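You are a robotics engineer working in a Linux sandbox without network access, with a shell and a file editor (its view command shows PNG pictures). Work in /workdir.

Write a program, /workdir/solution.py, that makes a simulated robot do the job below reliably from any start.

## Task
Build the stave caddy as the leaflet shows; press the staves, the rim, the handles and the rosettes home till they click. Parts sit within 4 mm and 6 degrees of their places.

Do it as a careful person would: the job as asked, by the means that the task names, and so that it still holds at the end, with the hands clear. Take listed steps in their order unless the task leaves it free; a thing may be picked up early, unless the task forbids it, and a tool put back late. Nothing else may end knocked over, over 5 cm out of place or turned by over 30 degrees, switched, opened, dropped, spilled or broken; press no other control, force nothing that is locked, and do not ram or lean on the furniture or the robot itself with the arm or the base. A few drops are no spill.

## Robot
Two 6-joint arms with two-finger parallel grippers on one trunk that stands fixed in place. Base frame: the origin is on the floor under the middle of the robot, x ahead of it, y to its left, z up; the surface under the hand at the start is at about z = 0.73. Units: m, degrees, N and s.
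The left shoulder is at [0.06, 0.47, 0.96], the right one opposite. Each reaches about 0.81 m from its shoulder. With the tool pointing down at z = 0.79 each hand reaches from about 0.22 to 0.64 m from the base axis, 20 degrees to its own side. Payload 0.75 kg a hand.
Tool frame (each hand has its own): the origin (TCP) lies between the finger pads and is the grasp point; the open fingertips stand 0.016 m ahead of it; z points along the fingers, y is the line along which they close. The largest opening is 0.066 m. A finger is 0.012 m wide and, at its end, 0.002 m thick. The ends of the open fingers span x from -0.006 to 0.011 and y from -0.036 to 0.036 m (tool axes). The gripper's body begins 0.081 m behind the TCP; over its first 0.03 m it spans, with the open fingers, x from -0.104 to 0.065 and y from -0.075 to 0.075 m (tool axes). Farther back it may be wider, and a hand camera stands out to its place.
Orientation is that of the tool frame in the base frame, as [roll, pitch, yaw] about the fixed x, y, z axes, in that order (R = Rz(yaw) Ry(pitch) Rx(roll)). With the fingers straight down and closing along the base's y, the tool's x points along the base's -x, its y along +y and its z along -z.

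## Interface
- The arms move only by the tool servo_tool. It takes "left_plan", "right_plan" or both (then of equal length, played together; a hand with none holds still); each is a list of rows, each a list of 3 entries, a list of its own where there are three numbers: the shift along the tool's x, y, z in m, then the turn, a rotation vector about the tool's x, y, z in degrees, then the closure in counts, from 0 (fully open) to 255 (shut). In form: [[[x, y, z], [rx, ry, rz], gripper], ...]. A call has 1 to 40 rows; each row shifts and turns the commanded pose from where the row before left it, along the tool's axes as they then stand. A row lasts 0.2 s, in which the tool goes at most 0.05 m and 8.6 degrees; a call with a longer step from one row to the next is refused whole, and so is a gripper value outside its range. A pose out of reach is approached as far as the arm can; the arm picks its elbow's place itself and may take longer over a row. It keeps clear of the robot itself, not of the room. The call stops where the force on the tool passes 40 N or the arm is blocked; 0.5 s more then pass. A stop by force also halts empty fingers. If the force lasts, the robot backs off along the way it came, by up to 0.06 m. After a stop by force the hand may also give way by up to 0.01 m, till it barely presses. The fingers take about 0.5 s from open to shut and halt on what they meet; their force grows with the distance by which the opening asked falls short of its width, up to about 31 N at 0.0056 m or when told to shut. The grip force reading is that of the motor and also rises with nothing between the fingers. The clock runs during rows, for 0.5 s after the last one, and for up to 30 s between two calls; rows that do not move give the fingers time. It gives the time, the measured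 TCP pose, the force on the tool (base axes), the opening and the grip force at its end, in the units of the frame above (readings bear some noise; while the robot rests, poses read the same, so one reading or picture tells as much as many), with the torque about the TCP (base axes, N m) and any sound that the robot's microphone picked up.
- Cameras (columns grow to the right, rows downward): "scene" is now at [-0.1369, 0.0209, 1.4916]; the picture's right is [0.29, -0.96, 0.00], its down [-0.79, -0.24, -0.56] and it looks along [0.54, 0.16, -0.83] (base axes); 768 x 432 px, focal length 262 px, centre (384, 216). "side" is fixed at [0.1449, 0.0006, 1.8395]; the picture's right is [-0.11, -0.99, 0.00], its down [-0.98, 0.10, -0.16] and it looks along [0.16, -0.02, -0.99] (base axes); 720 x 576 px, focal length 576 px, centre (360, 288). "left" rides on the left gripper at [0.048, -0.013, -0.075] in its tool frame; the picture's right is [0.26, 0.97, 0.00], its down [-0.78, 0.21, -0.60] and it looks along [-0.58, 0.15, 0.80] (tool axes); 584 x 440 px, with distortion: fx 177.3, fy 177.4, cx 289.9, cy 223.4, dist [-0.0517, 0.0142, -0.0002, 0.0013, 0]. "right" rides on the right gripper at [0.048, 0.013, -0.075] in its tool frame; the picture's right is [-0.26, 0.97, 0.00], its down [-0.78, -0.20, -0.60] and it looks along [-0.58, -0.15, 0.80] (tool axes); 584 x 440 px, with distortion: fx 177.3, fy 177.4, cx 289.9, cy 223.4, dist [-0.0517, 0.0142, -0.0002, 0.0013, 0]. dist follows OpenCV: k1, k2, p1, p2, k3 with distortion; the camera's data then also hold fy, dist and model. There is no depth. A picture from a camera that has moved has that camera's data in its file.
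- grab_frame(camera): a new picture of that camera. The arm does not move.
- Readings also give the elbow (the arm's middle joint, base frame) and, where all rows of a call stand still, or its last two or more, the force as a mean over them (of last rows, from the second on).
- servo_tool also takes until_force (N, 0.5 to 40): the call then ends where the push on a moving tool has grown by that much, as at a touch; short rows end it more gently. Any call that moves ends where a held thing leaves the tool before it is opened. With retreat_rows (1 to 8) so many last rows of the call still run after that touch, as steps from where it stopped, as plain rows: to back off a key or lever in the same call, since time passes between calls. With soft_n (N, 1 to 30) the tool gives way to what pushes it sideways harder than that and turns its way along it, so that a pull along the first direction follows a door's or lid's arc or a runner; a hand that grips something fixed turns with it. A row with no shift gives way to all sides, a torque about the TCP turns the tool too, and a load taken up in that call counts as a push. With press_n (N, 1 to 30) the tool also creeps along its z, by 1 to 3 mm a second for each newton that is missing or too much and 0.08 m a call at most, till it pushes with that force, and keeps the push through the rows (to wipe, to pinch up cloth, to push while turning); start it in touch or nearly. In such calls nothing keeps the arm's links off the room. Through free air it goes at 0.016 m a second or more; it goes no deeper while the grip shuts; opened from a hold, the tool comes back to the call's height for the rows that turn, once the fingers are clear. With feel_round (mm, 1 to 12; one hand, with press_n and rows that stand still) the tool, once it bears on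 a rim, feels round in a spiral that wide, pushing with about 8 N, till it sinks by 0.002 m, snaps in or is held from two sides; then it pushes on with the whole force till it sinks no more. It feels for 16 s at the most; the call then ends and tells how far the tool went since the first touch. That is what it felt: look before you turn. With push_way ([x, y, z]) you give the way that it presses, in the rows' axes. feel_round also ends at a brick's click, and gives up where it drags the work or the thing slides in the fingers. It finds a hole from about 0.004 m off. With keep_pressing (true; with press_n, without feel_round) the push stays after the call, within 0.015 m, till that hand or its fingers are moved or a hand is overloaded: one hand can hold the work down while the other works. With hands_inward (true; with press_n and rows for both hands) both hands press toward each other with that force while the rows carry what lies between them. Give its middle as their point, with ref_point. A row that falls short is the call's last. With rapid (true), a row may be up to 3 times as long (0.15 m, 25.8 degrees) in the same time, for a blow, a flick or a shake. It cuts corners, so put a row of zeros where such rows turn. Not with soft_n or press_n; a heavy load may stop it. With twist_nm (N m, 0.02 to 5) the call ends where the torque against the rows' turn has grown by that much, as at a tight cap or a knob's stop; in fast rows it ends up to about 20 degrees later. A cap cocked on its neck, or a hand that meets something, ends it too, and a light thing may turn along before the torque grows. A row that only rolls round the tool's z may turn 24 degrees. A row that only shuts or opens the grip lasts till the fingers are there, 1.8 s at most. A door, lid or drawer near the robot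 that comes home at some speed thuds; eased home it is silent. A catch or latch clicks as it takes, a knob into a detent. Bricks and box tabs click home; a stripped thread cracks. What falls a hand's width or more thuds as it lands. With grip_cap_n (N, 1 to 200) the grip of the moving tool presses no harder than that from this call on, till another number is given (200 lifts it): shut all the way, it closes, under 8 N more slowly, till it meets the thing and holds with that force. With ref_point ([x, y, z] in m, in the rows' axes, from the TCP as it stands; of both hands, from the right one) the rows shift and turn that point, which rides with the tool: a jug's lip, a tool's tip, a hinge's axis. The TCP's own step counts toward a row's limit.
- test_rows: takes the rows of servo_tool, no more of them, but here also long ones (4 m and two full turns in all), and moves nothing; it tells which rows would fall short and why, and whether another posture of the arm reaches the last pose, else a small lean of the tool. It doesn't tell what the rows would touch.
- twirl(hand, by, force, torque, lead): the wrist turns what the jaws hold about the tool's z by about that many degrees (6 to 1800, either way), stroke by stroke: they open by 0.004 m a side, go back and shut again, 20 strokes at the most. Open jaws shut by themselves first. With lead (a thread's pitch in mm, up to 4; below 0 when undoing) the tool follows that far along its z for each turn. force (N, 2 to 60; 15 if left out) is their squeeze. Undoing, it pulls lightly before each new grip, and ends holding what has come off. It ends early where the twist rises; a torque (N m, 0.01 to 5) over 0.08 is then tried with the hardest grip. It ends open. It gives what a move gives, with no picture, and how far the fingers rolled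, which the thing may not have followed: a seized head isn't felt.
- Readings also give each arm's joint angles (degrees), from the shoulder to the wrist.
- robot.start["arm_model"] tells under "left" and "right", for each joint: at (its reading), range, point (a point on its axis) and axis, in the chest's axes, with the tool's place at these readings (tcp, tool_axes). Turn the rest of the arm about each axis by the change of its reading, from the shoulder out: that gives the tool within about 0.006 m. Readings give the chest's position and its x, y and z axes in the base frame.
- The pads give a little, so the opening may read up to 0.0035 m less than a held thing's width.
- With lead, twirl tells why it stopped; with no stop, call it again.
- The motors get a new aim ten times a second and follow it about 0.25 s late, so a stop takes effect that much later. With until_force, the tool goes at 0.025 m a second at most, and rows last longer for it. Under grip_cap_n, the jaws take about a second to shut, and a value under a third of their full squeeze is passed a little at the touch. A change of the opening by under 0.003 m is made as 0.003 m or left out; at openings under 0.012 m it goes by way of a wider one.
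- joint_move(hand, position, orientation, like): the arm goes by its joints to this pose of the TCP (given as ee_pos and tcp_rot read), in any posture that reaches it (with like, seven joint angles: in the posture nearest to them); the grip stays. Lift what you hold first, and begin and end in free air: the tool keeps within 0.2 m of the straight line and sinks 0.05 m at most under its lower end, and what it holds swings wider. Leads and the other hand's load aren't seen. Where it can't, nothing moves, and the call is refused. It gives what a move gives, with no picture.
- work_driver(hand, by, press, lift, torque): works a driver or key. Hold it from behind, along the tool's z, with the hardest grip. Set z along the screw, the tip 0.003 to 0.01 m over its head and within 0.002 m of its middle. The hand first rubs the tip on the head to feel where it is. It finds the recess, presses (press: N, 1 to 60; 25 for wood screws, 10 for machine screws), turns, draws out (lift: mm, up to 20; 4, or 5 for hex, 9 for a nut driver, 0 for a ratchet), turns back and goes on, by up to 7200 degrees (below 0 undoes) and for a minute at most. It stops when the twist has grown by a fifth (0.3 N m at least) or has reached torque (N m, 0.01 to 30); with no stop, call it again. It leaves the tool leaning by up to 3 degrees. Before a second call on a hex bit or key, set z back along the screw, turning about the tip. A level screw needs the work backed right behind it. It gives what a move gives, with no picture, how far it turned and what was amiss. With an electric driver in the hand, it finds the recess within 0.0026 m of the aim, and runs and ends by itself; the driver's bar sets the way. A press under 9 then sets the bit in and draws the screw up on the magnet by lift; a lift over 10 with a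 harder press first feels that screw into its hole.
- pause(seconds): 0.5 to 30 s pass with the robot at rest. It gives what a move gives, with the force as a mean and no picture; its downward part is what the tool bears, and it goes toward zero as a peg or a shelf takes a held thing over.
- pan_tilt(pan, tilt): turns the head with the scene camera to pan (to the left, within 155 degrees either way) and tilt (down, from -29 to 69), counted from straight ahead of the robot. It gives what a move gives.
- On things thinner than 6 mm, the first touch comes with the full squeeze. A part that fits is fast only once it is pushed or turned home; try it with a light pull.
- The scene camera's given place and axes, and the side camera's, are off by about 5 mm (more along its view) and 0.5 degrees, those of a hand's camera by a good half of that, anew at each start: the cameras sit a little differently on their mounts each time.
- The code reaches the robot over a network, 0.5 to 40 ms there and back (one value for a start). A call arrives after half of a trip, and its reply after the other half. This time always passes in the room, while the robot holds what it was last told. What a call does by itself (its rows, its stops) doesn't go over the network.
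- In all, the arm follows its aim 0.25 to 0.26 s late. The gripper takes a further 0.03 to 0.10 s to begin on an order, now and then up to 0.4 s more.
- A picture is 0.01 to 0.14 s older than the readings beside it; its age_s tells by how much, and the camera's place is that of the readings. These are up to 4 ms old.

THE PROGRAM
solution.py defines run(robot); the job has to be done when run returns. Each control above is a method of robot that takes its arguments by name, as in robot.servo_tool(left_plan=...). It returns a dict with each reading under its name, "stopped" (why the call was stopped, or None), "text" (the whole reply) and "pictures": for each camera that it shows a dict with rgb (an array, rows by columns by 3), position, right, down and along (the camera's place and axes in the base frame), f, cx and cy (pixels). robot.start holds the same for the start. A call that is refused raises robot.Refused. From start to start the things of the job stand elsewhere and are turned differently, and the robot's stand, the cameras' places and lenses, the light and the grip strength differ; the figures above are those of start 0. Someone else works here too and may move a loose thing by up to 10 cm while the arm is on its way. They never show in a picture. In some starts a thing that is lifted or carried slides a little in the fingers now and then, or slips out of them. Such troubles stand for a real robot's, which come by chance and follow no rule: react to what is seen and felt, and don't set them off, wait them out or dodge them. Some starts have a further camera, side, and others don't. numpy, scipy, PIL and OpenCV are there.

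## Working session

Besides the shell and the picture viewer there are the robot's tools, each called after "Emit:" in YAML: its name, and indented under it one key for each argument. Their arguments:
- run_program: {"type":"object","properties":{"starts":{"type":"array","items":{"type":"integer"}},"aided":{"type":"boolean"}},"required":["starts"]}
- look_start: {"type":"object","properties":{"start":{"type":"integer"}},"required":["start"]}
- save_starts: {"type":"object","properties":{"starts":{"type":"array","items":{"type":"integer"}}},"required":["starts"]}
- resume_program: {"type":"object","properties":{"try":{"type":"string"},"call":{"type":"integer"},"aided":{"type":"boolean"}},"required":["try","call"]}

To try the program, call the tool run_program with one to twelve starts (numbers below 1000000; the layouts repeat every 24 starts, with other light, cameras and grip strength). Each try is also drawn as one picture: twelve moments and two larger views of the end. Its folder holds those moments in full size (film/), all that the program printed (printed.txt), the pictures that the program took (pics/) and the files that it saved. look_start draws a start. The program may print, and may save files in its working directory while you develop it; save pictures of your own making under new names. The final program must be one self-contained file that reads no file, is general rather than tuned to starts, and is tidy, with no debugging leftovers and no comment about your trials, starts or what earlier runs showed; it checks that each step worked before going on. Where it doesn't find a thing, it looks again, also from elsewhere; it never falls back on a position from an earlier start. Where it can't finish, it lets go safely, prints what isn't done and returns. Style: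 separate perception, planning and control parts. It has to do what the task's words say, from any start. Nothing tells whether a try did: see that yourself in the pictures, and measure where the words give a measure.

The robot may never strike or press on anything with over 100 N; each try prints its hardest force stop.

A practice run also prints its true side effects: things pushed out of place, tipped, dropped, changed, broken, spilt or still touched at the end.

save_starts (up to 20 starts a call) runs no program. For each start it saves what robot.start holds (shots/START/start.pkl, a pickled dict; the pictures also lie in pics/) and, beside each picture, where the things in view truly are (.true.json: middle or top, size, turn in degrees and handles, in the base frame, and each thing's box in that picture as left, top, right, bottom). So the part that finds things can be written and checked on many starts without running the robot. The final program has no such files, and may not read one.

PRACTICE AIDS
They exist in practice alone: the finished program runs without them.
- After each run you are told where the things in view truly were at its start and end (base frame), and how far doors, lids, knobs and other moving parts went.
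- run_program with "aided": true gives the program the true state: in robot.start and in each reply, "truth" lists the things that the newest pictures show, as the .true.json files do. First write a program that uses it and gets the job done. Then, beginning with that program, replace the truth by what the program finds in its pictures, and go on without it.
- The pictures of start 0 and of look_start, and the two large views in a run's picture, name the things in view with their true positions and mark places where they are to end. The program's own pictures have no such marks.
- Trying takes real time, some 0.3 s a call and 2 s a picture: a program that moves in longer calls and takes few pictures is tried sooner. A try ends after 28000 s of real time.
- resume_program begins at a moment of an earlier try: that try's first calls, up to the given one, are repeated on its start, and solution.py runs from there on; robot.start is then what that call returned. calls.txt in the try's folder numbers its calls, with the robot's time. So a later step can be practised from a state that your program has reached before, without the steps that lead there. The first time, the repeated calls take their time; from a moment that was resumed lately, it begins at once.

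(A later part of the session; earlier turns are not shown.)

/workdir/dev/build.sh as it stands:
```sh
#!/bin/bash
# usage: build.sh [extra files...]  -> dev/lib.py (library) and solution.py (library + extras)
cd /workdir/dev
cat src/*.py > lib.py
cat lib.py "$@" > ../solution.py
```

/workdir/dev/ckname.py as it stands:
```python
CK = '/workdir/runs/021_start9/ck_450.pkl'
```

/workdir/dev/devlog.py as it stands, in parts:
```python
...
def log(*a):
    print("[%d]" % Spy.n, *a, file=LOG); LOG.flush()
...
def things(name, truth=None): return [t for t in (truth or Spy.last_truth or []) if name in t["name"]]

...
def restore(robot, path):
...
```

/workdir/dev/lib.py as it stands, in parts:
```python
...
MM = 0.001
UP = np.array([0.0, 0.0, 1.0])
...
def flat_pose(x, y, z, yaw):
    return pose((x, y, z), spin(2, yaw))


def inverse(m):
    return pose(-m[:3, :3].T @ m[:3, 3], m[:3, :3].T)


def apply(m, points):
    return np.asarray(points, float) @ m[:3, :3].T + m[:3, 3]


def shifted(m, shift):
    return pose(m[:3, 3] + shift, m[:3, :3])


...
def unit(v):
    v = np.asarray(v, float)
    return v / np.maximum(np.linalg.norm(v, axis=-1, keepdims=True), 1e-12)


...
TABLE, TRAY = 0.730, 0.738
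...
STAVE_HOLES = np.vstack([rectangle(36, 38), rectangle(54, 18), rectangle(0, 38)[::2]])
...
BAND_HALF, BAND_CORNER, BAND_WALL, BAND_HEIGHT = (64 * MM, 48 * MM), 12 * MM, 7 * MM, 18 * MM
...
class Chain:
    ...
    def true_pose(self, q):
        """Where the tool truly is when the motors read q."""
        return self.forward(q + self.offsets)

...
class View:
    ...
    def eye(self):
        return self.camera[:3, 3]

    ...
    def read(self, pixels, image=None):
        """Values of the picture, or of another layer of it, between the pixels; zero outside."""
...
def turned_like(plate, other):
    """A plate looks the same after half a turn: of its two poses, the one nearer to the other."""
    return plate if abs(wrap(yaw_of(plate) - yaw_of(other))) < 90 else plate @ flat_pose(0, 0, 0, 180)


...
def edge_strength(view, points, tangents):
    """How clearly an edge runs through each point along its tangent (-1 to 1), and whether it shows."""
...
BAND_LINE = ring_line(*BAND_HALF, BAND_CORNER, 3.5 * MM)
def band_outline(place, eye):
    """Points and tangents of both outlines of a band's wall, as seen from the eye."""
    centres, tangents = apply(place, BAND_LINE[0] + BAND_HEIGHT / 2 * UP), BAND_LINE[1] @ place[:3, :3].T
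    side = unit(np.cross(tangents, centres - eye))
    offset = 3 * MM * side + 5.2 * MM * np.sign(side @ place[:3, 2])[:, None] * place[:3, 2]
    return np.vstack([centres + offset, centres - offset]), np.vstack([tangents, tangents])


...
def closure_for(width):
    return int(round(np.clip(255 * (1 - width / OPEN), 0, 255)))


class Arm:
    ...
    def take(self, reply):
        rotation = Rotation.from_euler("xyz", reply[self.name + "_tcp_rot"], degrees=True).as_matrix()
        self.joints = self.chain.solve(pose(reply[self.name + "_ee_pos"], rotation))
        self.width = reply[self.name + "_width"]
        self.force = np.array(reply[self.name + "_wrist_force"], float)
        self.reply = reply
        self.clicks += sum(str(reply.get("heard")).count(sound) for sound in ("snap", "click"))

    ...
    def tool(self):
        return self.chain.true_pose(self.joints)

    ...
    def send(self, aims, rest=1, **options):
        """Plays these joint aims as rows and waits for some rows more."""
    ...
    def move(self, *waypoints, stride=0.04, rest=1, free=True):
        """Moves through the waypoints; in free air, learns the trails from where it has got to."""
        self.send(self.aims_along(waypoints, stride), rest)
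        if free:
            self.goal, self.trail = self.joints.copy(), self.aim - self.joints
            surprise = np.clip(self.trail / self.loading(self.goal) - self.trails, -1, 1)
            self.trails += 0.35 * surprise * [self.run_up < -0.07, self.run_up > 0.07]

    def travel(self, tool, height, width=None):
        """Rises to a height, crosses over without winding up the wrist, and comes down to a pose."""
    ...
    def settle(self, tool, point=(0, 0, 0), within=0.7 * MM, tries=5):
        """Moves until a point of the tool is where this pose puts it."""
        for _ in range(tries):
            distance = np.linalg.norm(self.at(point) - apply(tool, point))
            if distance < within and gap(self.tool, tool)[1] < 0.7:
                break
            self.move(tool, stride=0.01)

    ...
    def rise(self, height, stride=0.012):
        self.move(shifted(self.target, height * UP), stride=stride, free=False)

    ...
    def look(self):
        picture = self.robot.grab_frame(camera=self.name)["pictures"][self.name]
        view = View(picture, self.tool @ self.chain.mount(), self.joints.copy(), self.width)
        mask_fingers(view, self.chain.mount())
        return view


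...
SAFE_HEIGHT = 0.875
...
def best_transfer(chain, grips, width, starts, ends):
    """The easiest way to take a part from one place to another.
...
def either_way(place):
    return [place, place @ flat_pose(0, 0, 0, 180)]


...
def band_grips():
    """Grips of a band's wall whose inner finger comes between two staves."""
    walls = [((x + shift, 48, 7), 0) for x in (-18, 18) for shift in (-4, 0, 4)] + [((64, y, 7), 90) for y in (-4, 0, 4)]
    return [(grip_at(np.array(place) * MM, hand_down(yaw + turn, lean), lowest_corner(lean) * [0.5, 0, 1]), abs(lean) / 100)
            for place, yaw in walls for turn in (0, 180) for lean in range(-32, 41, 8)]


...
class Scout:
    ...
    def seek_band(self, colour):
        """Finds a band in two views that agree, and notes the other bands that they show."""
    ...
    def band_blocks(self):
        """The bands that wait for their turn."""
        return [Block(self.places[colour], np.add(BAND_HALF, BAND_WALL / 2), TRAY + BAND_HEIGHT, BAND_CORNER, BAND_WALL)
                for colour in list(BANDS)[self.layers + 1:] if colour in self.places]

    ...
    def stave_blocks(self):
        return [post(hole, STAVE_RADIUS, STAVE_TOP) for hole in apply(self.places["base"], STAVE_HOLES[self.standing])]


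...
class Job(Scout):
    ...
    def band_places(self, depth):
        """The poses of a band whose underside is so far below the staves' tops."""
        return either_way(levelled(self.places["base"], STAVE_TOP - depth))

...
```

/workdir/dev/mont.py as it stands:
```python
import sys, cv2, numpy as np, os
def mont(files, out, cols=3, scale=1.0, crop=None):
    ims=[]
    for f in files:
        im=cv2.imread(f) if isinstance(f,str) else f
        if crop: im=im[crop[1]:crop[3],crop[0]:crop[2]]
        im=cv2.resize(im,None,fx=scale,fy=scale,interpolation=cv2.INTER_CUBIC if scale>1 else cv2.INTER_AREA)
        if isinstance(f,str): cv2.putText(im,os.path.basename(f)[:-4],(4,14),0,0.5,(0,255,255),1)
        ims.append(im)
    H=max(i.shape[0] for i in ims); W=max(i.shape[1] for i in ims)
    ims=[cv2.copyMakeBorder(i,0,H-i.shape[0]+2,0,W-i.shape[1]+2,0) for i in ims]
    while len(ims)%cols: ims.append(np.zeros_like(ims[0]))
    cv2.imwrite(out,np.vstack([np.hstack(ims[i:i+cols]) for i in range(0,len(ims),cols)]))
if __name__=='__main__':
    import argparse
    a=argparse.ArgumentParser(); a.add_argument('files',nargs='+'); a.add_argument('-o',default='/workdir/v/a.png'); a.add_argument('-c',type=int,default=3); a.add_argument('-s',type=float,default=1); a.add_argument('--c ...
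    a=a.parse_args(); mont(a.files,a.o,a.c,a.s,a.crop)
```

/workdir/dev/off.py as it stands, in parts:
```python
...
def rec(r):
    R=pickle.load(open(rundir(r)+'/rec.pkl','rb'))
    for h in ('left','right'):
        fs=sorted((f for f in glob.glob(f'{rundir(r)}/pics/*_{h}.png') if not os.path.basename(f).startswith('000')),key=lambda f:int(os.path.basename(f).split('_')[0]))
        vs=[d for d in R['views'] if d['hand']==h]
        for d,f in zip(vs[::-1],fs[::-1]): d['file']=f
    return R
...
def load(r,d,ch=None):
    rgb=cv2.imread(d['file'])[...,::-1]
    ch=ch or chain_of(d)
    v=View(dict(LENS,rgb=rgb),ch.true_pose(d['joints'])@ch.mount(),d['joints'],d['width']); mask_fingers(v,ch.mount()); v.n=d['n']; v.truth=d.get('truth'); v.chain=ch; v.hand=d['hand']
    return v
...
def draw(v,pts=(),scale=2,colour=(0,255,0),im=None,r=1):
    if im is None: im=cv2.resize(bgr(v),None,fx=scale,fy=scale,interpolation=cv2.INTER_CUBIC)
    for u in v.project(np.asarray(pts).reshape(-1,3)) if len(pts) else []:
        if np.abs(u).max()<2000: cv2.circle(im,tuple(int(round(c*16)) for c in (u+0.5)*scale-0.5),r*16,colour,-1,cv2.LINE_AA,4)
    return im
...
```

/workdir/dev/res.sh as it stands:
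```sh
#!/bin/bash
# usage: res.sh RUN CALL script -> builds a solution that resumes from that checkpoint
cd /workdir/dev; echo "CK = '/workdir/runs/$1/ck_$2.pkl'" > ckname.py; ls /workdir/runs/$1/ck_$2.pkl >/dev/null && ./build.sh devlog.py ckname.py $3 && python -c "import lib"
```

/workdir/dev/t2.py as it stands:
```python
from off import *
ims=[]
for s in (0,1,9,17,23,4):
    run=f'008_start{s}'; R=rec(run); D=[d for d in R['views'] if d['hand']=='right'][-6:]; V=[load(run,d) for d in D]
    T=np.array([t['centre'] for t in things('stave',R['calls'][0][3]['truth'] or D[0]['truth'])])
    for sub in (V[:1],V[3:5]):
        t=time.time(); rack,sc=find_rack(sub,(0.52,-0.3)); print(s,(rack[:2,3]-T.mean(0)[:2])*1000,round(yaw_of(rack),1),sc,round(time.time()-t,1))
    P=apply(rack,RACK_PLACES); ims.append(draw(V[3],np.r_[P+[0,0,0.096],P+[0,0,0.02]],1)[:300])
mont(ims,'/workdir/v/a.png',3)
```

View /workdir/v/a.png

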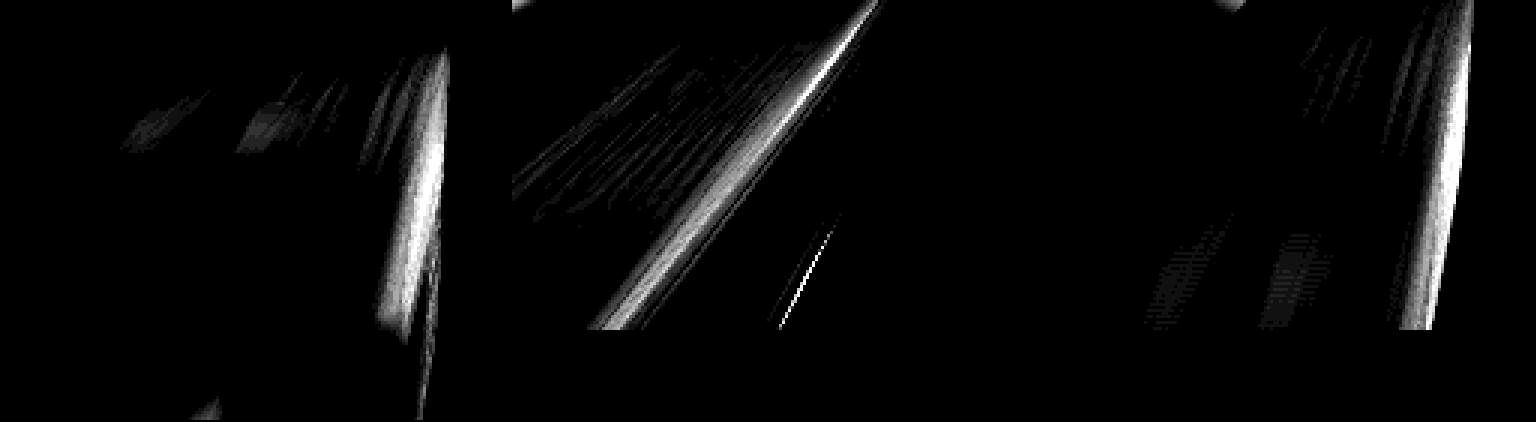

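```bash
cd /workdir/dev; cat > t1.py <<'E'
from off import *
R=rec('023'); vs=[load('023',d) for d in R['views']]
B=flat_pose(0.402,-0.019,0.748,173); P=flat_pose(0.401,-0.021,0.809,172)
ims=[]
for v in vs:
    im=draw(v,apply(B,STAVE_HOLES+[0,0,0.084]),3,(255,255,0),r=3)
    im=draw(v,apply(P,BAND_LINE[0]),3,(0,255,0),im,r=2)
    im=draw(v,apply(P,BAND_LINE[0]+BAND_HEIGHT*UP),3,(0,0,255),im,r=2)
    ims.append(im[0:560,550:1250])
mont(ims,'/workdir/v/a.png',2)
E
python t1.py
```

```text
(no output)
```

View /workdir/v/a.png

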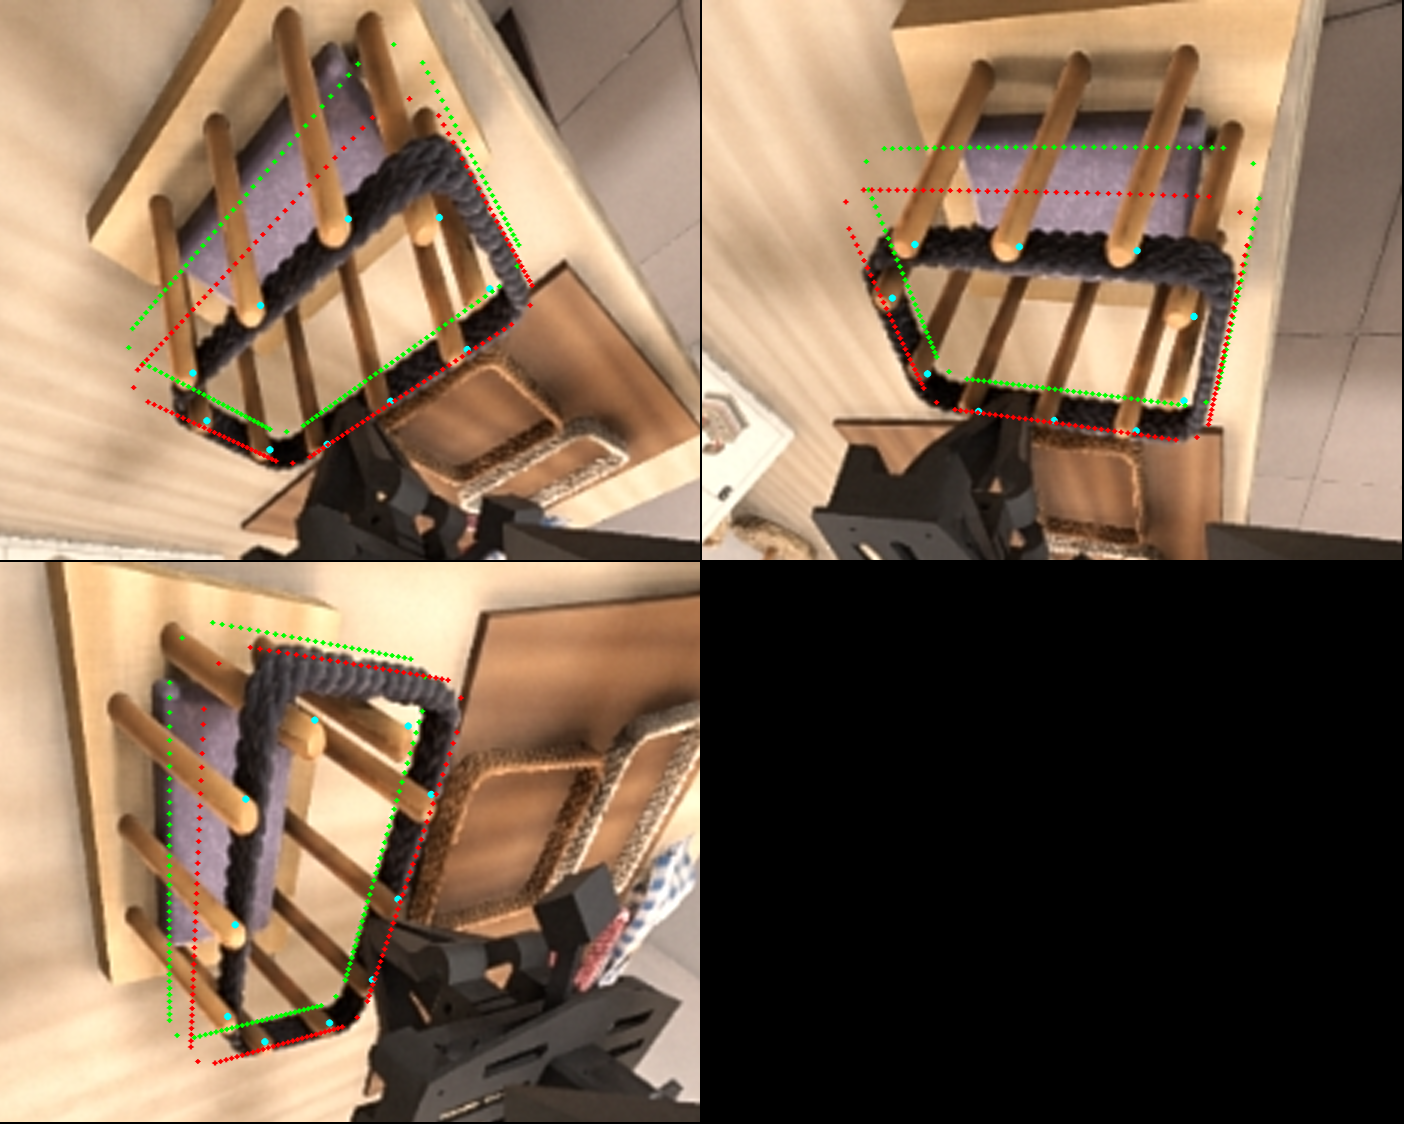

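```bash
cd /workdir/dev; cat > e10.py <<'E'

@guarded
def run(robot):
    job = restore(robot, CK)
    a = job.left
    z = [[0,0,0],[0,0,0]]
    for cap in (16, 8, 4, 2):
        a.take(robot.servo_tool(left_plan=[z+[255]]*6, grip_cap_n=cap)); a.look()
        log(cap, a.width, a.reply["left_finger_force"], things("band")[0])
    a.take(robot.servo_tool(left_plan=[z+[closure_for(0.013)]]*6)); a.look()
    log(a.width, things("band")[0])
E
./res.sh 021_start9 450 e10.py
```

```text
(no output)
```

Emit:
resume_program:
  try: "022_start9"
  call: 485
  aided: true

```text
start 9: the program ran to its end; ended at 830 s after 10 calls; force stops 0; side effects: sb black is still touched; picture: runs/024_start9/film.png
truly, at the start (base frame, m): drilled caddy base middle [0.533, -0.029, 0.739], turned 114.0 degrees; lining pad middle [0.444, -0.457, 0.745], turned -168.0 degrees; plaited band middle [0.595, 0.216, 0.747], turned -89.0 degrees; plaited band middle [0.46, 0.34, 0.747], turned 3.0 degrees; plaited band middle [0.613, 0.394, 0.747], turned -177.0 degrees; plaited band middle [0.451, 0.201, 0.747], turned 87.0 degrees; wooden stave middle [0.625, -0.225, 0.786], turned -90.0 degrees; wooden stave middle [0.625, -0.275, 0.786], turned -90.0 degrees; wooden stave middle [0.625, -0.325, 0.786], turned -90.0 degrees; wooden stave middle [0.625, -0.375, 0.786], turned -90.0 degrees; wooden stave middle [0.625, -0.425, 0.786], turned -90.0 degrees; wooden stave middle [0.67, -0.225, 0.786], turned -90.0 degrees; wooden stave middle [0.67, -0.275, 0.786], turned -90.0 degrees; wooden stave middle [0.67, -0.325, 0.786], turned -90.0 degrees; wooden stave middle [0.67, -0.375, 0.786], turned -90.0 degrees; wooden stave middle [0.67, -0.425, 0.786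], turned -90.0 degrees
truly, at the end (base frame, m): drilled caddy base middle [0.402, -0.021, 0.741], turned 172.0 degrees; lining pad middle [0.403, -0.021, 0.757], turned 172.0 degrees; plaited band middle [0.403, -0.014, 0.807], turned 172.0 degrees; plaited band middle [0.46, 0.34, 0.747], turned 3.0 degrees; plaited band middle [0.613, 0.394, 0.747], turned -177.0 degrees; plaited band middle [0.451, 0.201, 0.747], turned 87.0 degrees; wooden stave middle [0.458, -0.012, 0.786], turned -31.0 degrees; wooden stave middle [0.408, 0.015, 0.787], turned -55.0 degrees; wooden stave middle [0.372, 0.02, 0.787], turned -48.0 degrees; wooden stave middle [0.453, -0.047, 0.785], turned -52.0 degrees; wooden stave middle [0.351, 0.003, 0.786], turned -52.0 degrees; wooden stave middle [0.433, -0.065, 0.784], turned -61.0 degrees; wooden stave middle [0.397, -0.06, 0.784], turned -53.0 degrees; wooden stave middle [0.346, -0.032, 0.785], turned -39.0 degrees; wooden stave middle [0.361, -0.055, 0.784], turned -1.0 degrees; drilled caddy rim middle [0.43, -0.255, 0.744], turned -90.0 degrees
```

```bash
cd /workdir/runs/024_start9; cut -c1-250 log.txt; python /workdir/dev/mont.py $(ls pics/*_left.png | tail -5) -c 3 -s 1.3 --crop 40 0 420 260
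```

```text
[452] 16 0.0048 18.5 {'name': 'plaited band', 'centre': [0.401, -0.02, 0.815], 'size': [0.135, 0.103, 0.018], 'yaw': 172.0, 'tilt': 2, 'foot_top_z': [0.804, 0.826]}
[454] 8 0.0056 8.6 {'name': 'plaited band', 'centre': [0.401, -0.02, 0.815], 'size': [0.135, 0.103, 0.018], 'yaw': 172.0, 'tilt': 2, 'foot_top_z': [0.803, 0.826]}
[456] 4 0.006 5.0 {'name': 'plaited band', 'centre': [0.401, -0.019, 0.815], 'size': [0.135, 0.103, 0.018], 'yaw': 172.0, 'tilt': 2, 'foot_top_z': [0.804, 0.826]}
[458] 2 0.0062 4.1 {'name': 'plaited band', 'centre': [0.401, -0.018, 0.815], 'size': [0.135, 0.103, 0.018], 'yaw': 172.0, 'tilt': 1, 'foot_top_z': [0.804, 0.825]}
[460] 0.0134 {'name': 'plaited band', 'centre': [0.403, -0.014, 0.807], 'size': [0.135, 0.103, 0.018], 'yaw': 172.0, 'tilt': 9, 'foot_top_z': [0.786, 0.829]}
```

View /workdir/v/a.png

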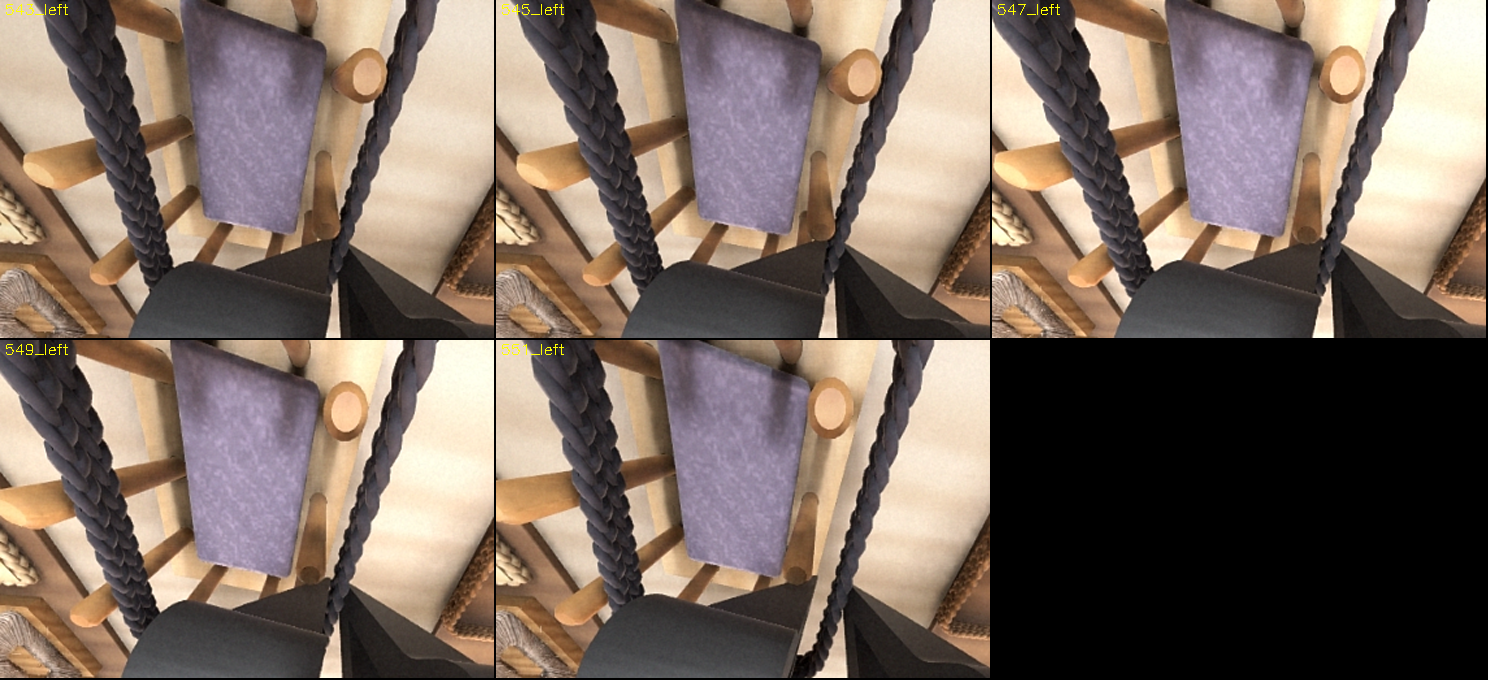

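```bash
cd /workdir/dev; cat > e10.py <<'E'

@guarded
def run(robot):
    job = restore(robot, CK)
    a = job.left
    z = [[0,0,0],[0,0,0]]
    for cap in (31, 10, 6, 4, 3, 2, 1.5, 1):
        a.take(robot.servo_tool(left_plan=[z+[255]]*8, grip_cap_n=cap)); a.look()
        log(cap, a.width, a.reply["left_finger_force"], things("band")[0])
E
./res.sh 021_start9 450 e10.py
```

```text
(no output)
```

Emit:
resume_program:
  try: "022_start9"
  call: 481
  aided: true

```text
start 9: the program ran to its end; ended at 833 s after 16 calls; force stops 0; side effects: sb black is still touched; picture: runs/025_start9/film.png
truly, at the start (base frame, m): drilled caddy base middle [0.533, -0.029, 0.739], turned 114.0 degrees; lining pad middle [0.444, -0.457, 0.745], turned -168.0 degrees; plaited band middle [0.595, 0.216, 0.747], turned -89.0 degrees; plaited band middle [0.46, 0.34, 0.747], turned 3.0 degrees; plaited band middle [0.613, 0.394, 0.747], turned -177.0 degrees; plaited band middle [0.451, 0.201, 0.747], turned 87.0 degrees; wooden stave middle [0.625, -0.225, 0.786], turned -90.0 degrees; wooden stave middle [0.625, -0.275, 0.786], turned -90.0 degrees; wooden stave middle [0.625, -0.325, 0.786], turned -90.0 degrees; wooden stave middle [0.625, -0.375, 0.786], turned -90.0 degrees; wooden stave middle [0.625, -0.425, 0.786], turned -90.0 degrees; wooden stave middle [0.67, -0.225, 0.786], turned -90.0 degrees; wooden stave middle [0.67, -0.275, 0.786], turned -90.0 degrees; wooden stave middle [0.67, -0.325, 0.786], turned -90.0 degrees; wooden stave middle [0.67, -0.375, 0.786], turned -90.0 degrees; wooden stave middle [0.67, -0.425, 0.786], turned -90.0 degrees
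truly, at the end (base frame, m): drilled caddy base middle [0.402, -0.02, 0.739], turned 172.0 degrees; lining pad middle [0.402, -0.02, 0.755], turned 172.0 degrees; plaited band middle [0.401, -0.02, 0.853], turned 172.0 degrees; plaited band middle [0.46, 0.34, 0.747], turned 3.0 degrees; plaited band middle [0.613, 0.394, 0.747], turned -177.0 degrees; plaited band middle [0.451, 0.201, 0.747], turned 87.0 degrees; wooden stave middle [0.443, 0.012, 0.784], turned -55.0 degrees; wooden stave middle [0.458, -0.01, 0.784], turned -31.0 degrees; wooden stave middle [0.407, 0.017, 0.784], turned -55.0 degrees; wooden stave middle [0.372, 0.022, 0.784], turned -48.0 degrees; wooden stave middle [0.453, -0.046, 0.784], turned -52.0 degrees; wooden stave middle [0.351, 0.005, 0.784], turned -52.0 degrees; wooden stave middle [0.432, -0.063, 0.784], turned -62.0 degrees; wooden stave middle [0.397, -0.058, 0.784], turned -53.0 degrees; wooden stave middle [0.346, -0.03, 0.784], turned -39.0 degrees; wooden stave middle [0.361, -0.053, 0.784], turned -1.0 degrees
```

```bash
cd /workdir/runs/025_start9; cut -c1-250 log.txt; python /workdir/dev/mont.py $(ls pics/*_left.png | tail -8) -c 4 -s 1 --crop 40 0 420 260
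```

```text
[452] 31 0.0044 32.5 {'name': 'plaited band', 'centre': [0.402, -0.021, 0.858], 'size': [0.135, 0.103, 0.018], 'yaw': 172.0, 'tilt': 1, 'foot_top_z': [0.848, 0.868]}
[454] 10 0.0052 12.5 {'name': 'plaited band', 'centre': [0.401, -0.02, 0.855], 'size': [0.135, 0.103, 0.018], 'yaw': 172.0, 'tilt': 1, 'foot_top_z': [0.845, 0.865]}
[456] 6 0.0056 7.3 {'name': 'plaited band', 'centre': [0.401, -0.02, 0.855], 'size': [0.135, 0.103, 0.018], 'yaw': 172.0, 'tilt': 1, 'foot_top_z': [0.845, 0.865]}
[458] 4 0.006 4.7 {'name': 'plaited band', 'centre': [0.402, -0.021, 0.855], 'size': [0.135, 0.103, 0.018], 'yaw': 172.0, 'tilt': 1, 'foot_top_z': [0.844, 0.865]}
[460] 3 0.006 5.0 {'name': 'plaited band', 'centre': [0.402, -0.021, 0.854], 'size': [0.135, 0.103, 0.018], 'yaw': 172.0, 'tilt': 1, 'foot_top_z': [0.844, 0.864]}
[462] 2 0.0062 4.3 {'name': 'plaited band', 'centre': [0.402, -0.021, 0.854], 'size': [0.135, 0.103, 0.018], 'yaw': 172.0, 'tilt': 1, 'foot_top_z': [0.843, 0.864]}
[464] 1.5 0.0062 3.7 {'name': 'plaited band', 'centre': [0.401, -0.02, 0.853], 'size': [0.135, 0.103, 0.018], 'yaw': 172.0, 'tilt': 1, 'foot_top_z': [0.843, 0.864]}
[466] 1 0.0062 3.3 {'name': 'plaited band', 'centre': [0.401, -0.02, 0.853], 'size': [0.135, 0.103, 0.018], 'yaw': 172.0, 'tilt': 1, 'foot_top_z': [0.843, 0.863]}
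```

View /workdir/v/a.png

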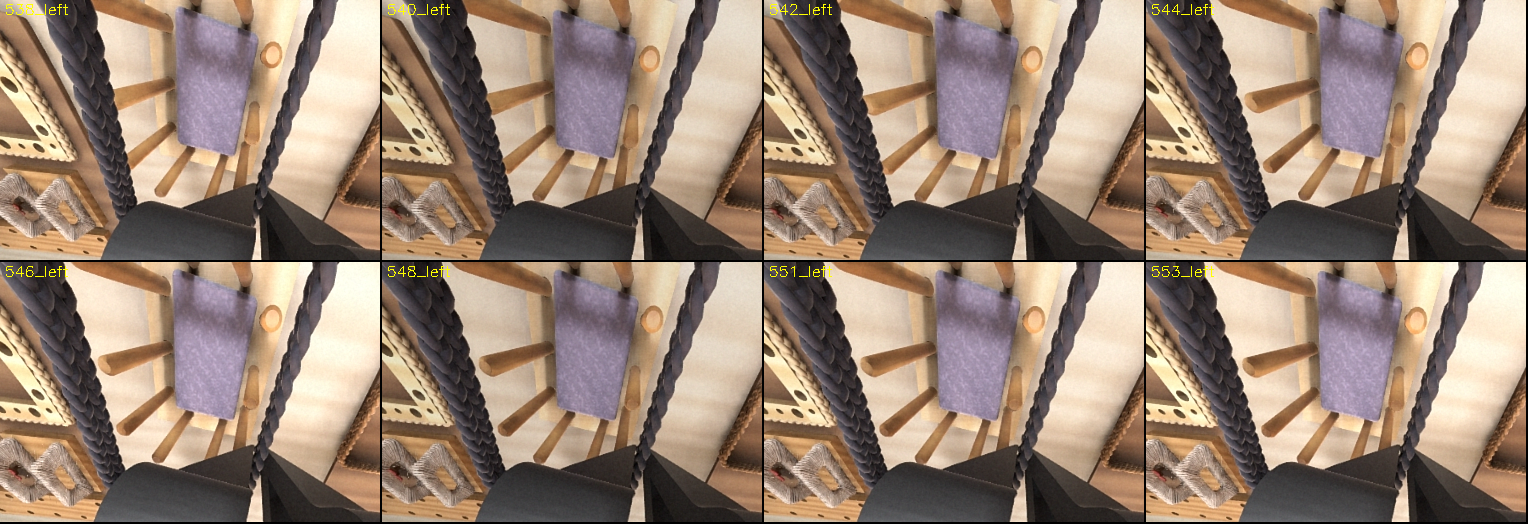

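```bash
cd /workdir/dev; cat > t1.py <<'E'
from off import *
R=rec('025'); ims=[]
def squashed(P,tool,s):
    S=np.eye(4); S[1,1]=s
    return tool@S@inverse(tool)@P
for d in R['views']:
    v=load('025',d); tool=v.chain.true_pose(v.joints)
    t=things('band',v.truth)[0]; c=t['centre']; P=flat_pose(c[0],c[1],c[2]-0.009,t['yaw'])
    best=[]
    for s in np.arange(0.65,1.05,0.005):
        p,tg=band_outline(squashed(P,tool,s),v.eye)
        far=apply(inverse(tool),p)[:,1]<-0.05
        best.append((edge_strength(v,p[far],unit(tg[far]))[0].mean(),s))
    sc,s=max(best); print(d['n'],v.width,round(sc,2),round(s,3),(inverse(tool)@P)[:3,3]*1000)
    ims.append(draw(v,band_outline(squashed(P,tool,s),v.eye)[0],2,r=2)[:520,80:840])
mont([ims[0],ims[3],ims[5],ims[7]],'/workdir/v/a.png',2,0.9)
E
python t1.py
```

```text
452 0.0044 0.19 0.73 [ 26.46 -48.86  20.74]
454 0.0052 0.2 0.76 [ 26.02 -49.29  20.82]
456 0.0056 0.19 0.78 [ 25.85 -49.07  20.38]
458 0.006 0.18 0.815 [ 26.09 -48.78  20.25]
460 0.006 0.18 0.82 [ 26.06 -48.86  20.86]
462 0.0062 0.17 0.825 [ 25.74 -49.27  20.65]
464 0.0062 0.17 0.84 [ 26.84 -48.54  21.13]
466 0.0062 0.17 0.84 [ 26.15 -48.55  20.86]
```

View /workdir/v/a.png

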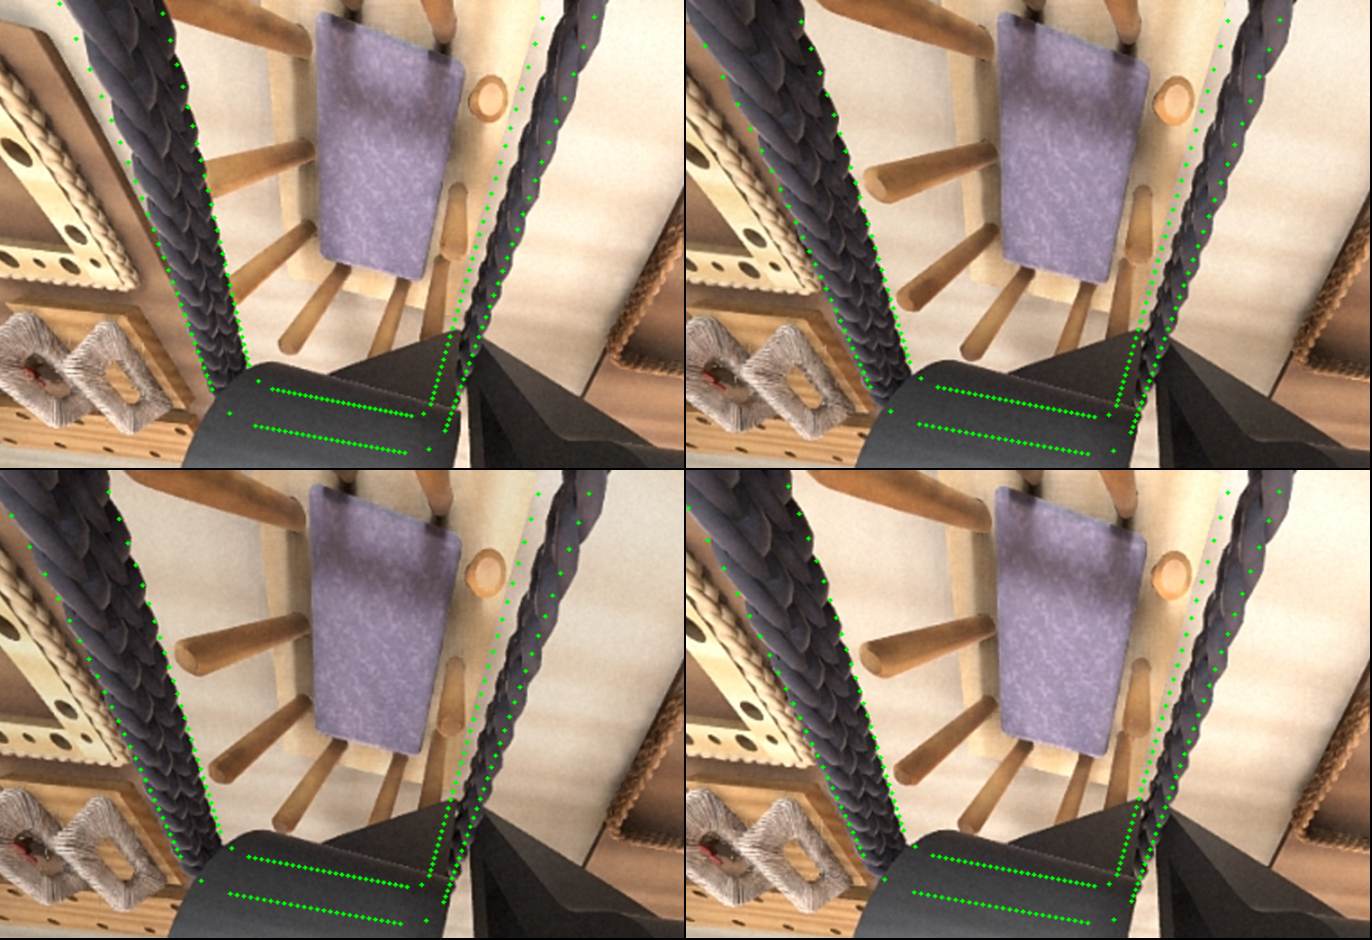

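```bash
cd /workdir/dev; cat > e10.py <<'E'

@guarded
def run(robot):
    job = restore(robot, CK)
    arm = job.left; job.colour = "black"
    band = job.seek_band("black")
    easy, grip, band, _ = best_transfer(arm.chain, band_grips(), 0.022, (either_way(band), job.band_blocks(), 0.1),
                                            (job.band_places(0.018), job.stave_blocks(), 0.04))
    t = min(things("band"), key=lambda t: np.linalg.norm(t["centre"][:2] - band[:2, 3]))
    band = turned_like(flat_pose(*t["centre"][:2], TRAY, t["yaw"]), band)
    tool = band @ grip
    arm.travel(shifted(tool, 0.016 * UP), SAFE_HEIGHT, 0.022)
    arm.settle(shifted(tool, 0.016 * UP))
    for w in (9, 8.5, 8, 7.5, 7, 6.5):
        arm.move(tool, stride=0.008); arm.settle(tool)
        arm.grip(w * MM); w0 = arm.width; f0 = arm.reply["left_finger_force"]
        arm.rise(0.02); arm.look()
        t = min(things("band"), key=lambda t: np.linalg.norm(t["centre"][:2] - band[:2, 3]))
        log(w, arm.closure, w0, f0, arm.width, arm.reply["left_finger_force"], t)
        arm.move(shifted(tool, MM * UP), stride=0.008); arm.grip(0.016)
E
./res.sh 021_start9 450 e10.py
```

```text
(no output)
```

Emit:
resume_program:
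  try: "021_start9"
  call: 450
  aided: true

```text
start 9: the program ran to its end; ended at 816 s after 43 calls; force stops 0; side effects: sb black is still touched; picture: runs/026_start9/film.png
truly, at the start (base frame, m): drilled caddy base middle [0.533, -0.029, 0.739], turned 114.0 degrees; lining pad middle [0.444, -0.457, 0.745], turned -168.0 degrees; plaited band middle [0.595, 0.216, 0.747], turned -89.0 degrees; plaited band middle [0.46, 0.34, 0.747], turned 3.0 degrees; plaited band middle [0.613, 0.394, 0.747], turned -177.0 degrees; plaited band middle [0.451, 0.201, 0.747], turned 87.0 degrees; wooden stave middle [0.625, -0.225, 0.786], turned -90.0 degrees; wooden stave middle [0.625, -0.275, 0.786], turned -90.0 degrees; wooden stave middle [0.625, -0.325, 0.786], turned -90.0 degrees; wooden stave middle [0.625, -0.375, 0.786], turned -90.0 degrees; wooden stave middle [0.625, -0.425, 0.786], turned -90.0 degrees; wooden stave middle [0.67, -0.225, 0.786], turned -90.0 degrees; wooden stave middle [0.67, -0.275, 0.786], turned -90.0 degrees; wooden stave middle [0.67, -0.325, 0.786], turned -90.0 degrees; wooden stave middle [0.67, -0.375, 0.786], turned -90.0 degrees; wooden stave middle [0.67, -0.425, 0.786], turned -90.0 degrees
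truly, at the end (base frame, m): drilled caddy base middle [0.402, -0.02, 0.739], turned 172.0 degrees; lining pad middle [0.402, -0.02, 0.755], turned 172.0 degrees; plaited band middle [0.588, 0.216, 0.751], turned -88.0 degrees; plaited band middle [0.46, 0.34, 0.747], turned 3.0 degrees; plaited band middle [0.613, 0.394, 0.747], turned -177.0 degrees; plaited band middle [0.452, 0.201, 0.747], turned 87.0 degrees; wooden stave middle [0.443, 0.012, 0.784], turned -55.0 degrees; wooden stave middle [0.458, -0.01, 0.784], turned -31.0 degrees; wooden stave middle [0.407, 0.017, 0.784], turned -55.0 degrees; wooden stave middle [0.372, 0.022, 0.784], turned -48.0 degrees; wooden stave middle [0.453, -0.046, 0.784], turned -52.0 degrees; wooden stave middle [0.351, 0.005, 0.784], turned -52.0 degrees; wooden stave middle [0.432, -0.063, 0.784], turned -62.0 degrees; wooden stave middle [0.397, -0.058, 0.784], turned -53.0 degrees; wooden stave middle [0.346, -0.03, 0.784], turned -39.0 degrees; wooden stave middle [0.361, -0.053, 0.784], turned -1.0 degrees
arm was stopped: stopped in row 4 (left hand): the held thing left the tool; the commanded pose is now the measured one
```

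```bash
cd /workdir/runs/026_start9; cut -c1-250 log.txt; cd /workdir/dev; sed -e "s/'025'/'026'/g" -e "s/R\['views'\]/R['views'][-6:]/" -e "s/t=things('band',v.truth)\[0\]/t=min(things('band',v.truth),key=lambda t:np.linalg.norm(t['centre']-tool[:3,3]))/" -e "s/mont(\[ims.*/mont(ims,'\/workdir\/v\/a.png',3,0.65)/" t1.py > t2.py; python t2.py
```

```text
[464] 9 220 0.0096 0.0 0.0096 0.0 {'name': 'plaited band', 'centre': [0.592, 0.216, 0.747], 'size': [0.135, 0.103, 0.018], 'yaw': -88.0, 'tilt': 0, 'foot_top_z': [0.738, 0.756]}
[472] 8.5 222 0.0094 0.1 0.0094 0.1 {'name': 'plaited band', 'centre': [0.59, 0.217, 0.747], 'size': [0.135, 0.103, 0.018], 'yaw': -88.0, 'tilt': 0, 'foot_top_z': [0.738, 0.756]}
[483] 8 224 0.0088 0.1 0.0088 0.0 {'name': 'plaited band', 'centre': [0.591, 0.216, 0.747], 'size': [0.135, 0.103, 0.018], 'yaw': -88.0, 'tilt': 0, 'foot_top_z': [0.738, 0.756]}
[493]    >> stopped in row 4 (left hand): the held thing left the tool; the commanded pose is now the measured one
[493] Traceback (most recent call last):
  File "solution.py", line 2017, in run
    try: f(robot)
         ~^^^^^^^
  File "solution.py", line 2040, in run
    arm.rise(0.02); arm.look()
    ~~~~~~~~^^^^^^
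  File "solution.py", line 1225, in rise
    self.move(shifted(self.target, height * UP), stride=stride, free=False)
    ~~~~~~~~~^^^^^^^^^^^^^^^^^^^^^^^^^^^^^^^^^^^^^^^^^^^^^^^^^^^^^^^^^^^^^^
  File "solution.py", line 1156, in move
    self.send(self.aims_along(waypoints, stride), rest)
    ~~~~~~~~~^^^^^^^^^^^^^^^^^^^^^^^^^^^^^^^^^^^^^^^^^^
  File "solution.py", line 1975, in send
    try: _send(self, aims, *a, **k)
         ~~~~~^^^^^^^^^^^^^^^^^^^^^
  File "solution.py", line 1131, in send
    raise Trouble("the %s arm was stopped: %s" % (self.name, self.reply["stopped"]))
<run_path>.Trouble: the left arm was stopped: stopped in row 4 (left hand): the held thing left the tool; the commanded pose is now the measured one

454 0.066 0.22 0.915 [-54.51 -38.8  149.62]Traceback (most recent call last):
  File "/workdir/dev/t2.py", line 13, in <module>
    best.append((edge_strength(v,p[far],unit(tg[far]))[0].mean(),s))
                 ~~~~~~~~~~~~~^^^^^^^^^^^^^^^^^^^^^^^^
  File "/workdir/dev/lib.py", line 574, in edge_strength
    xx, xy, yy = np.moveaxis(view.read(2 * pixels + 0.5, view.cache["edges"]), -1, 0)
                             ~~~~~~~~~^^^^^^^^^^^^^^^^^^^^^^^^^^^^^^^^^^^^^^^
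  File "/workdir/dev/lib.py", line 299, in read
    values = cv2.remap(image, flat.reshape(-1, 1024, 2), None, cv2.INTER_LINEAR)
cv2.error: OpenCV(4.12.0) /io/opencv/modules/imgproc/src/imgwarp.cpp:1703: error: (-215:Assertion failed) !_map1.empty() in function 'remap'
```

View /workdir/v/a.png

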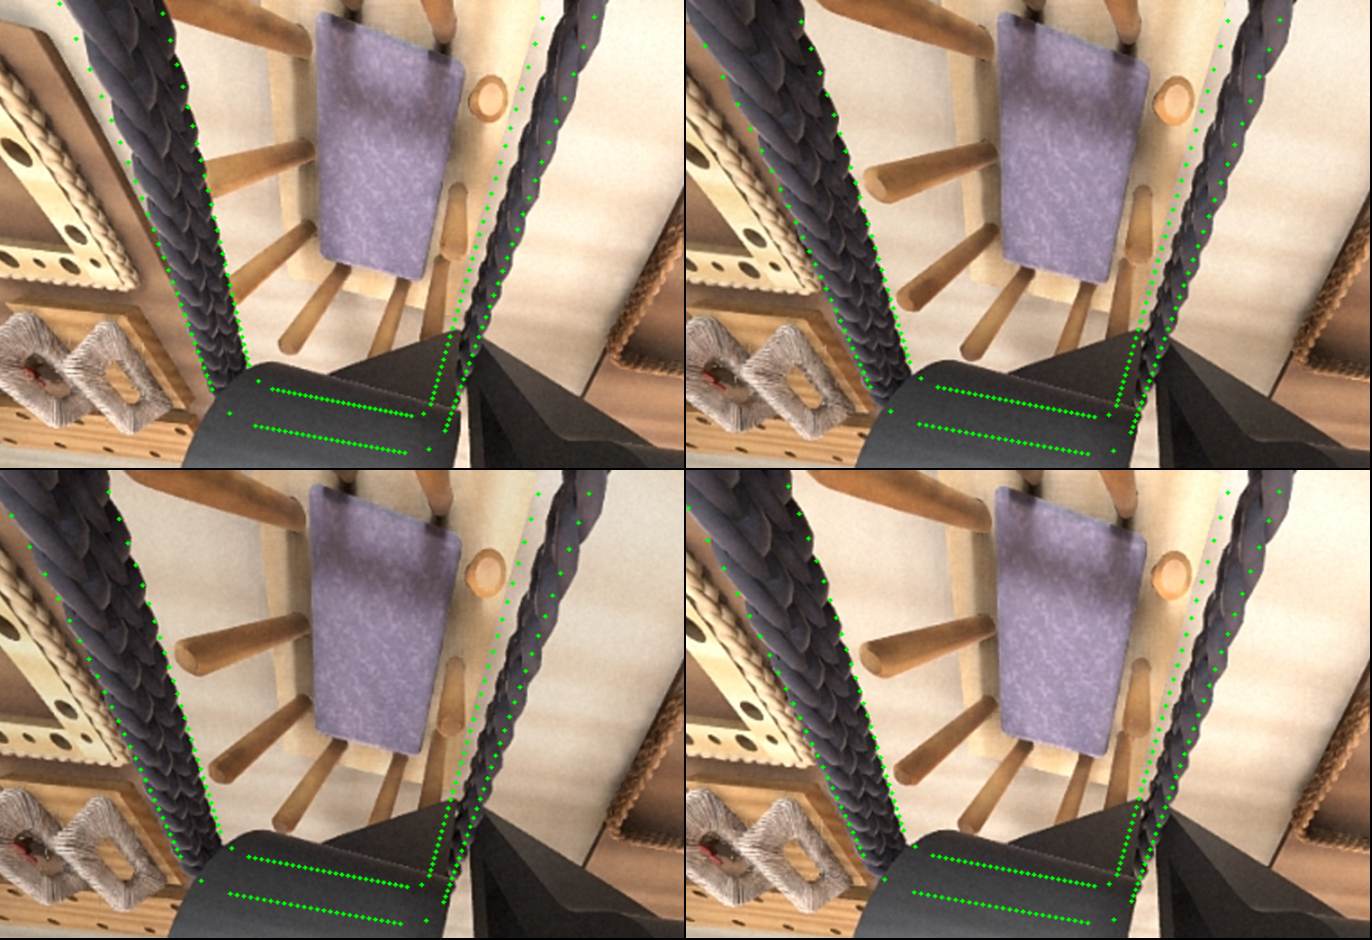

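```bash
cd /workdir/dev; python - <<'E'
s=open('e10.py').read()
i=s.index("    for w in")
s=s[:i]+'''    for w, cap in ((7, 200), (6.5, 200), (6, 200), (5.5, 200), (0, 1), (0, 2)):
        t = min(things("band"), key=lambda t: np.linalg.norm(t["centre"][:2] - band[:2, 3]))
        band = turned_like(flat_pose(*t["centre"][:2], TRAY, t["yaw"]), band); tool = band @ grip
        arm.move(tool, stride=0.008); arm.settle(tool)
        arm.grip(w * MM, grip_cap_n=cap); arm.send([], rest=4); w0 = arm.width; f0 = arm.reply["left_finger_force"]
        try: arm.rise(0.02)
        except Trouble as e: log(e)
        arm.look()
        t = min(things("band"), key=lambda t: np.linalg.norm(t["centre"][:2] - band[:2, 3]))
        log(w, cap, arm.closure, w0, f0, arm.width, arm.reply["left_finger_force"], t)
        try: arm.move(shifted(tool, MM * UP), stride=0.008)
        except Trouble as e: log(e)
        arm.grip(0.02, grip_cap_n=200); arm.look()
'''
open('e10.py','w').write(s)
E
./res.sh 021_start9 450 e10.py
```

```text
(no output)
```

Emit:
resume_program:
  try: "021_start9"
  call: 450
  aided: true

```text
start 9: the program ran to its end; ended at 816 s after 44 calls; force stops 0; side effects: sb black is still touched; picture: runs/027_start9/film.png
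truly, at the start (base frame, m): drilled caddy base middle [0.533, -0.029, 0.739], turned 114.0 degrees; lining pad middle [0.444, -0.457, 0.745], turned -168.0 degrees; plaited band middle [0.595, 0.216, 0.747], turned -89.0 degrees; plaited band middle [0.46, 0.34, 0.747], turned 3.0 degrees; plaited band middle [0.613, 0.394, 0.747], turned -177.0 degrees; plaited band middle [0.451, 0.201, 0.747], turned 87.0 degrees; wooden stave middle [0.625, -0.225, 0.786], turned -90.0 degrees; wooden stave middle [0.625, -0.275, 0.786], turned -90.0 degrees; wooden stave middle [0.625, -0.325, 0.786], turned -90.0 degrees; wooden stave middle [0.625, -0.375, 0.786], turned -90.0 degrees; wooden stave middle [0.625, -0.425, 0.786], turned -90.0 degrees; wooden stave middle [0.67, -0.225, 0.786], turned -90.0 degrees; wooden stave middle [0.67, -0.275, 0.786], turned -90.0 degrees; wooden stave middle [0.67, -0.325, 0.786], turned -90.0 degrees; wooden stave middle [0.67, -0.375, 0.786], turned -90.0 degrees; wooden stave middle [0.67, -0.425, 0.786], turned -90.0 degrees
truly, at the end (base frame, m): drilled caddy base middle [0.402, -0.02, 0.739], turned 172.0 degrees; lining pad middle [0.402, -0.02, 0.755], turned 172.0 degrees; plaited band middle [0.588, 0.214, 0.75], turned -87.0 degrees; plaited band middle [0.46, 0.34, 0.747], turned 3.0 degrees; plaited band middle [0.613, 0.394, 0.747], turned -177.0 degrees; plaited band middle [0.451, 0.201, 0.747], turned 87.0 degrees; wooden stave middle [0.443, 0.012, 0.784], turned -55.0 degrees; wooden stave middle [0.458, -0.01, 0.784], turned -31.0 degrees; wooden stave middle [0.407, 0.017, 0.784], turned -55.0 degrees; wooden stave middle [0.372, 0.022, 0.784], turned -48.0 degrees; wooden stave middle [0.453, -0.046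, 0.784], turned -52.0 degrees; wooden stave middle [0.351, 0.005, 0.784], turned -52.0 degrees; wooden stave middle [0.432, -0.063, 0.784], turned -62.0 degrees; wooden stave middle [0.397, -0.058, 0.784], turned -53.0 degrees; wooden stave middle [0.346, -0.03, 0.784], turned -39.0 degrees; wooden stave middle [0.361, -0.053, 0.784], turned -1.0 degrees
arm was stopped: stopped in row 2 (left hand): the held thing left the tool; the commanded pose is now the measured one
```

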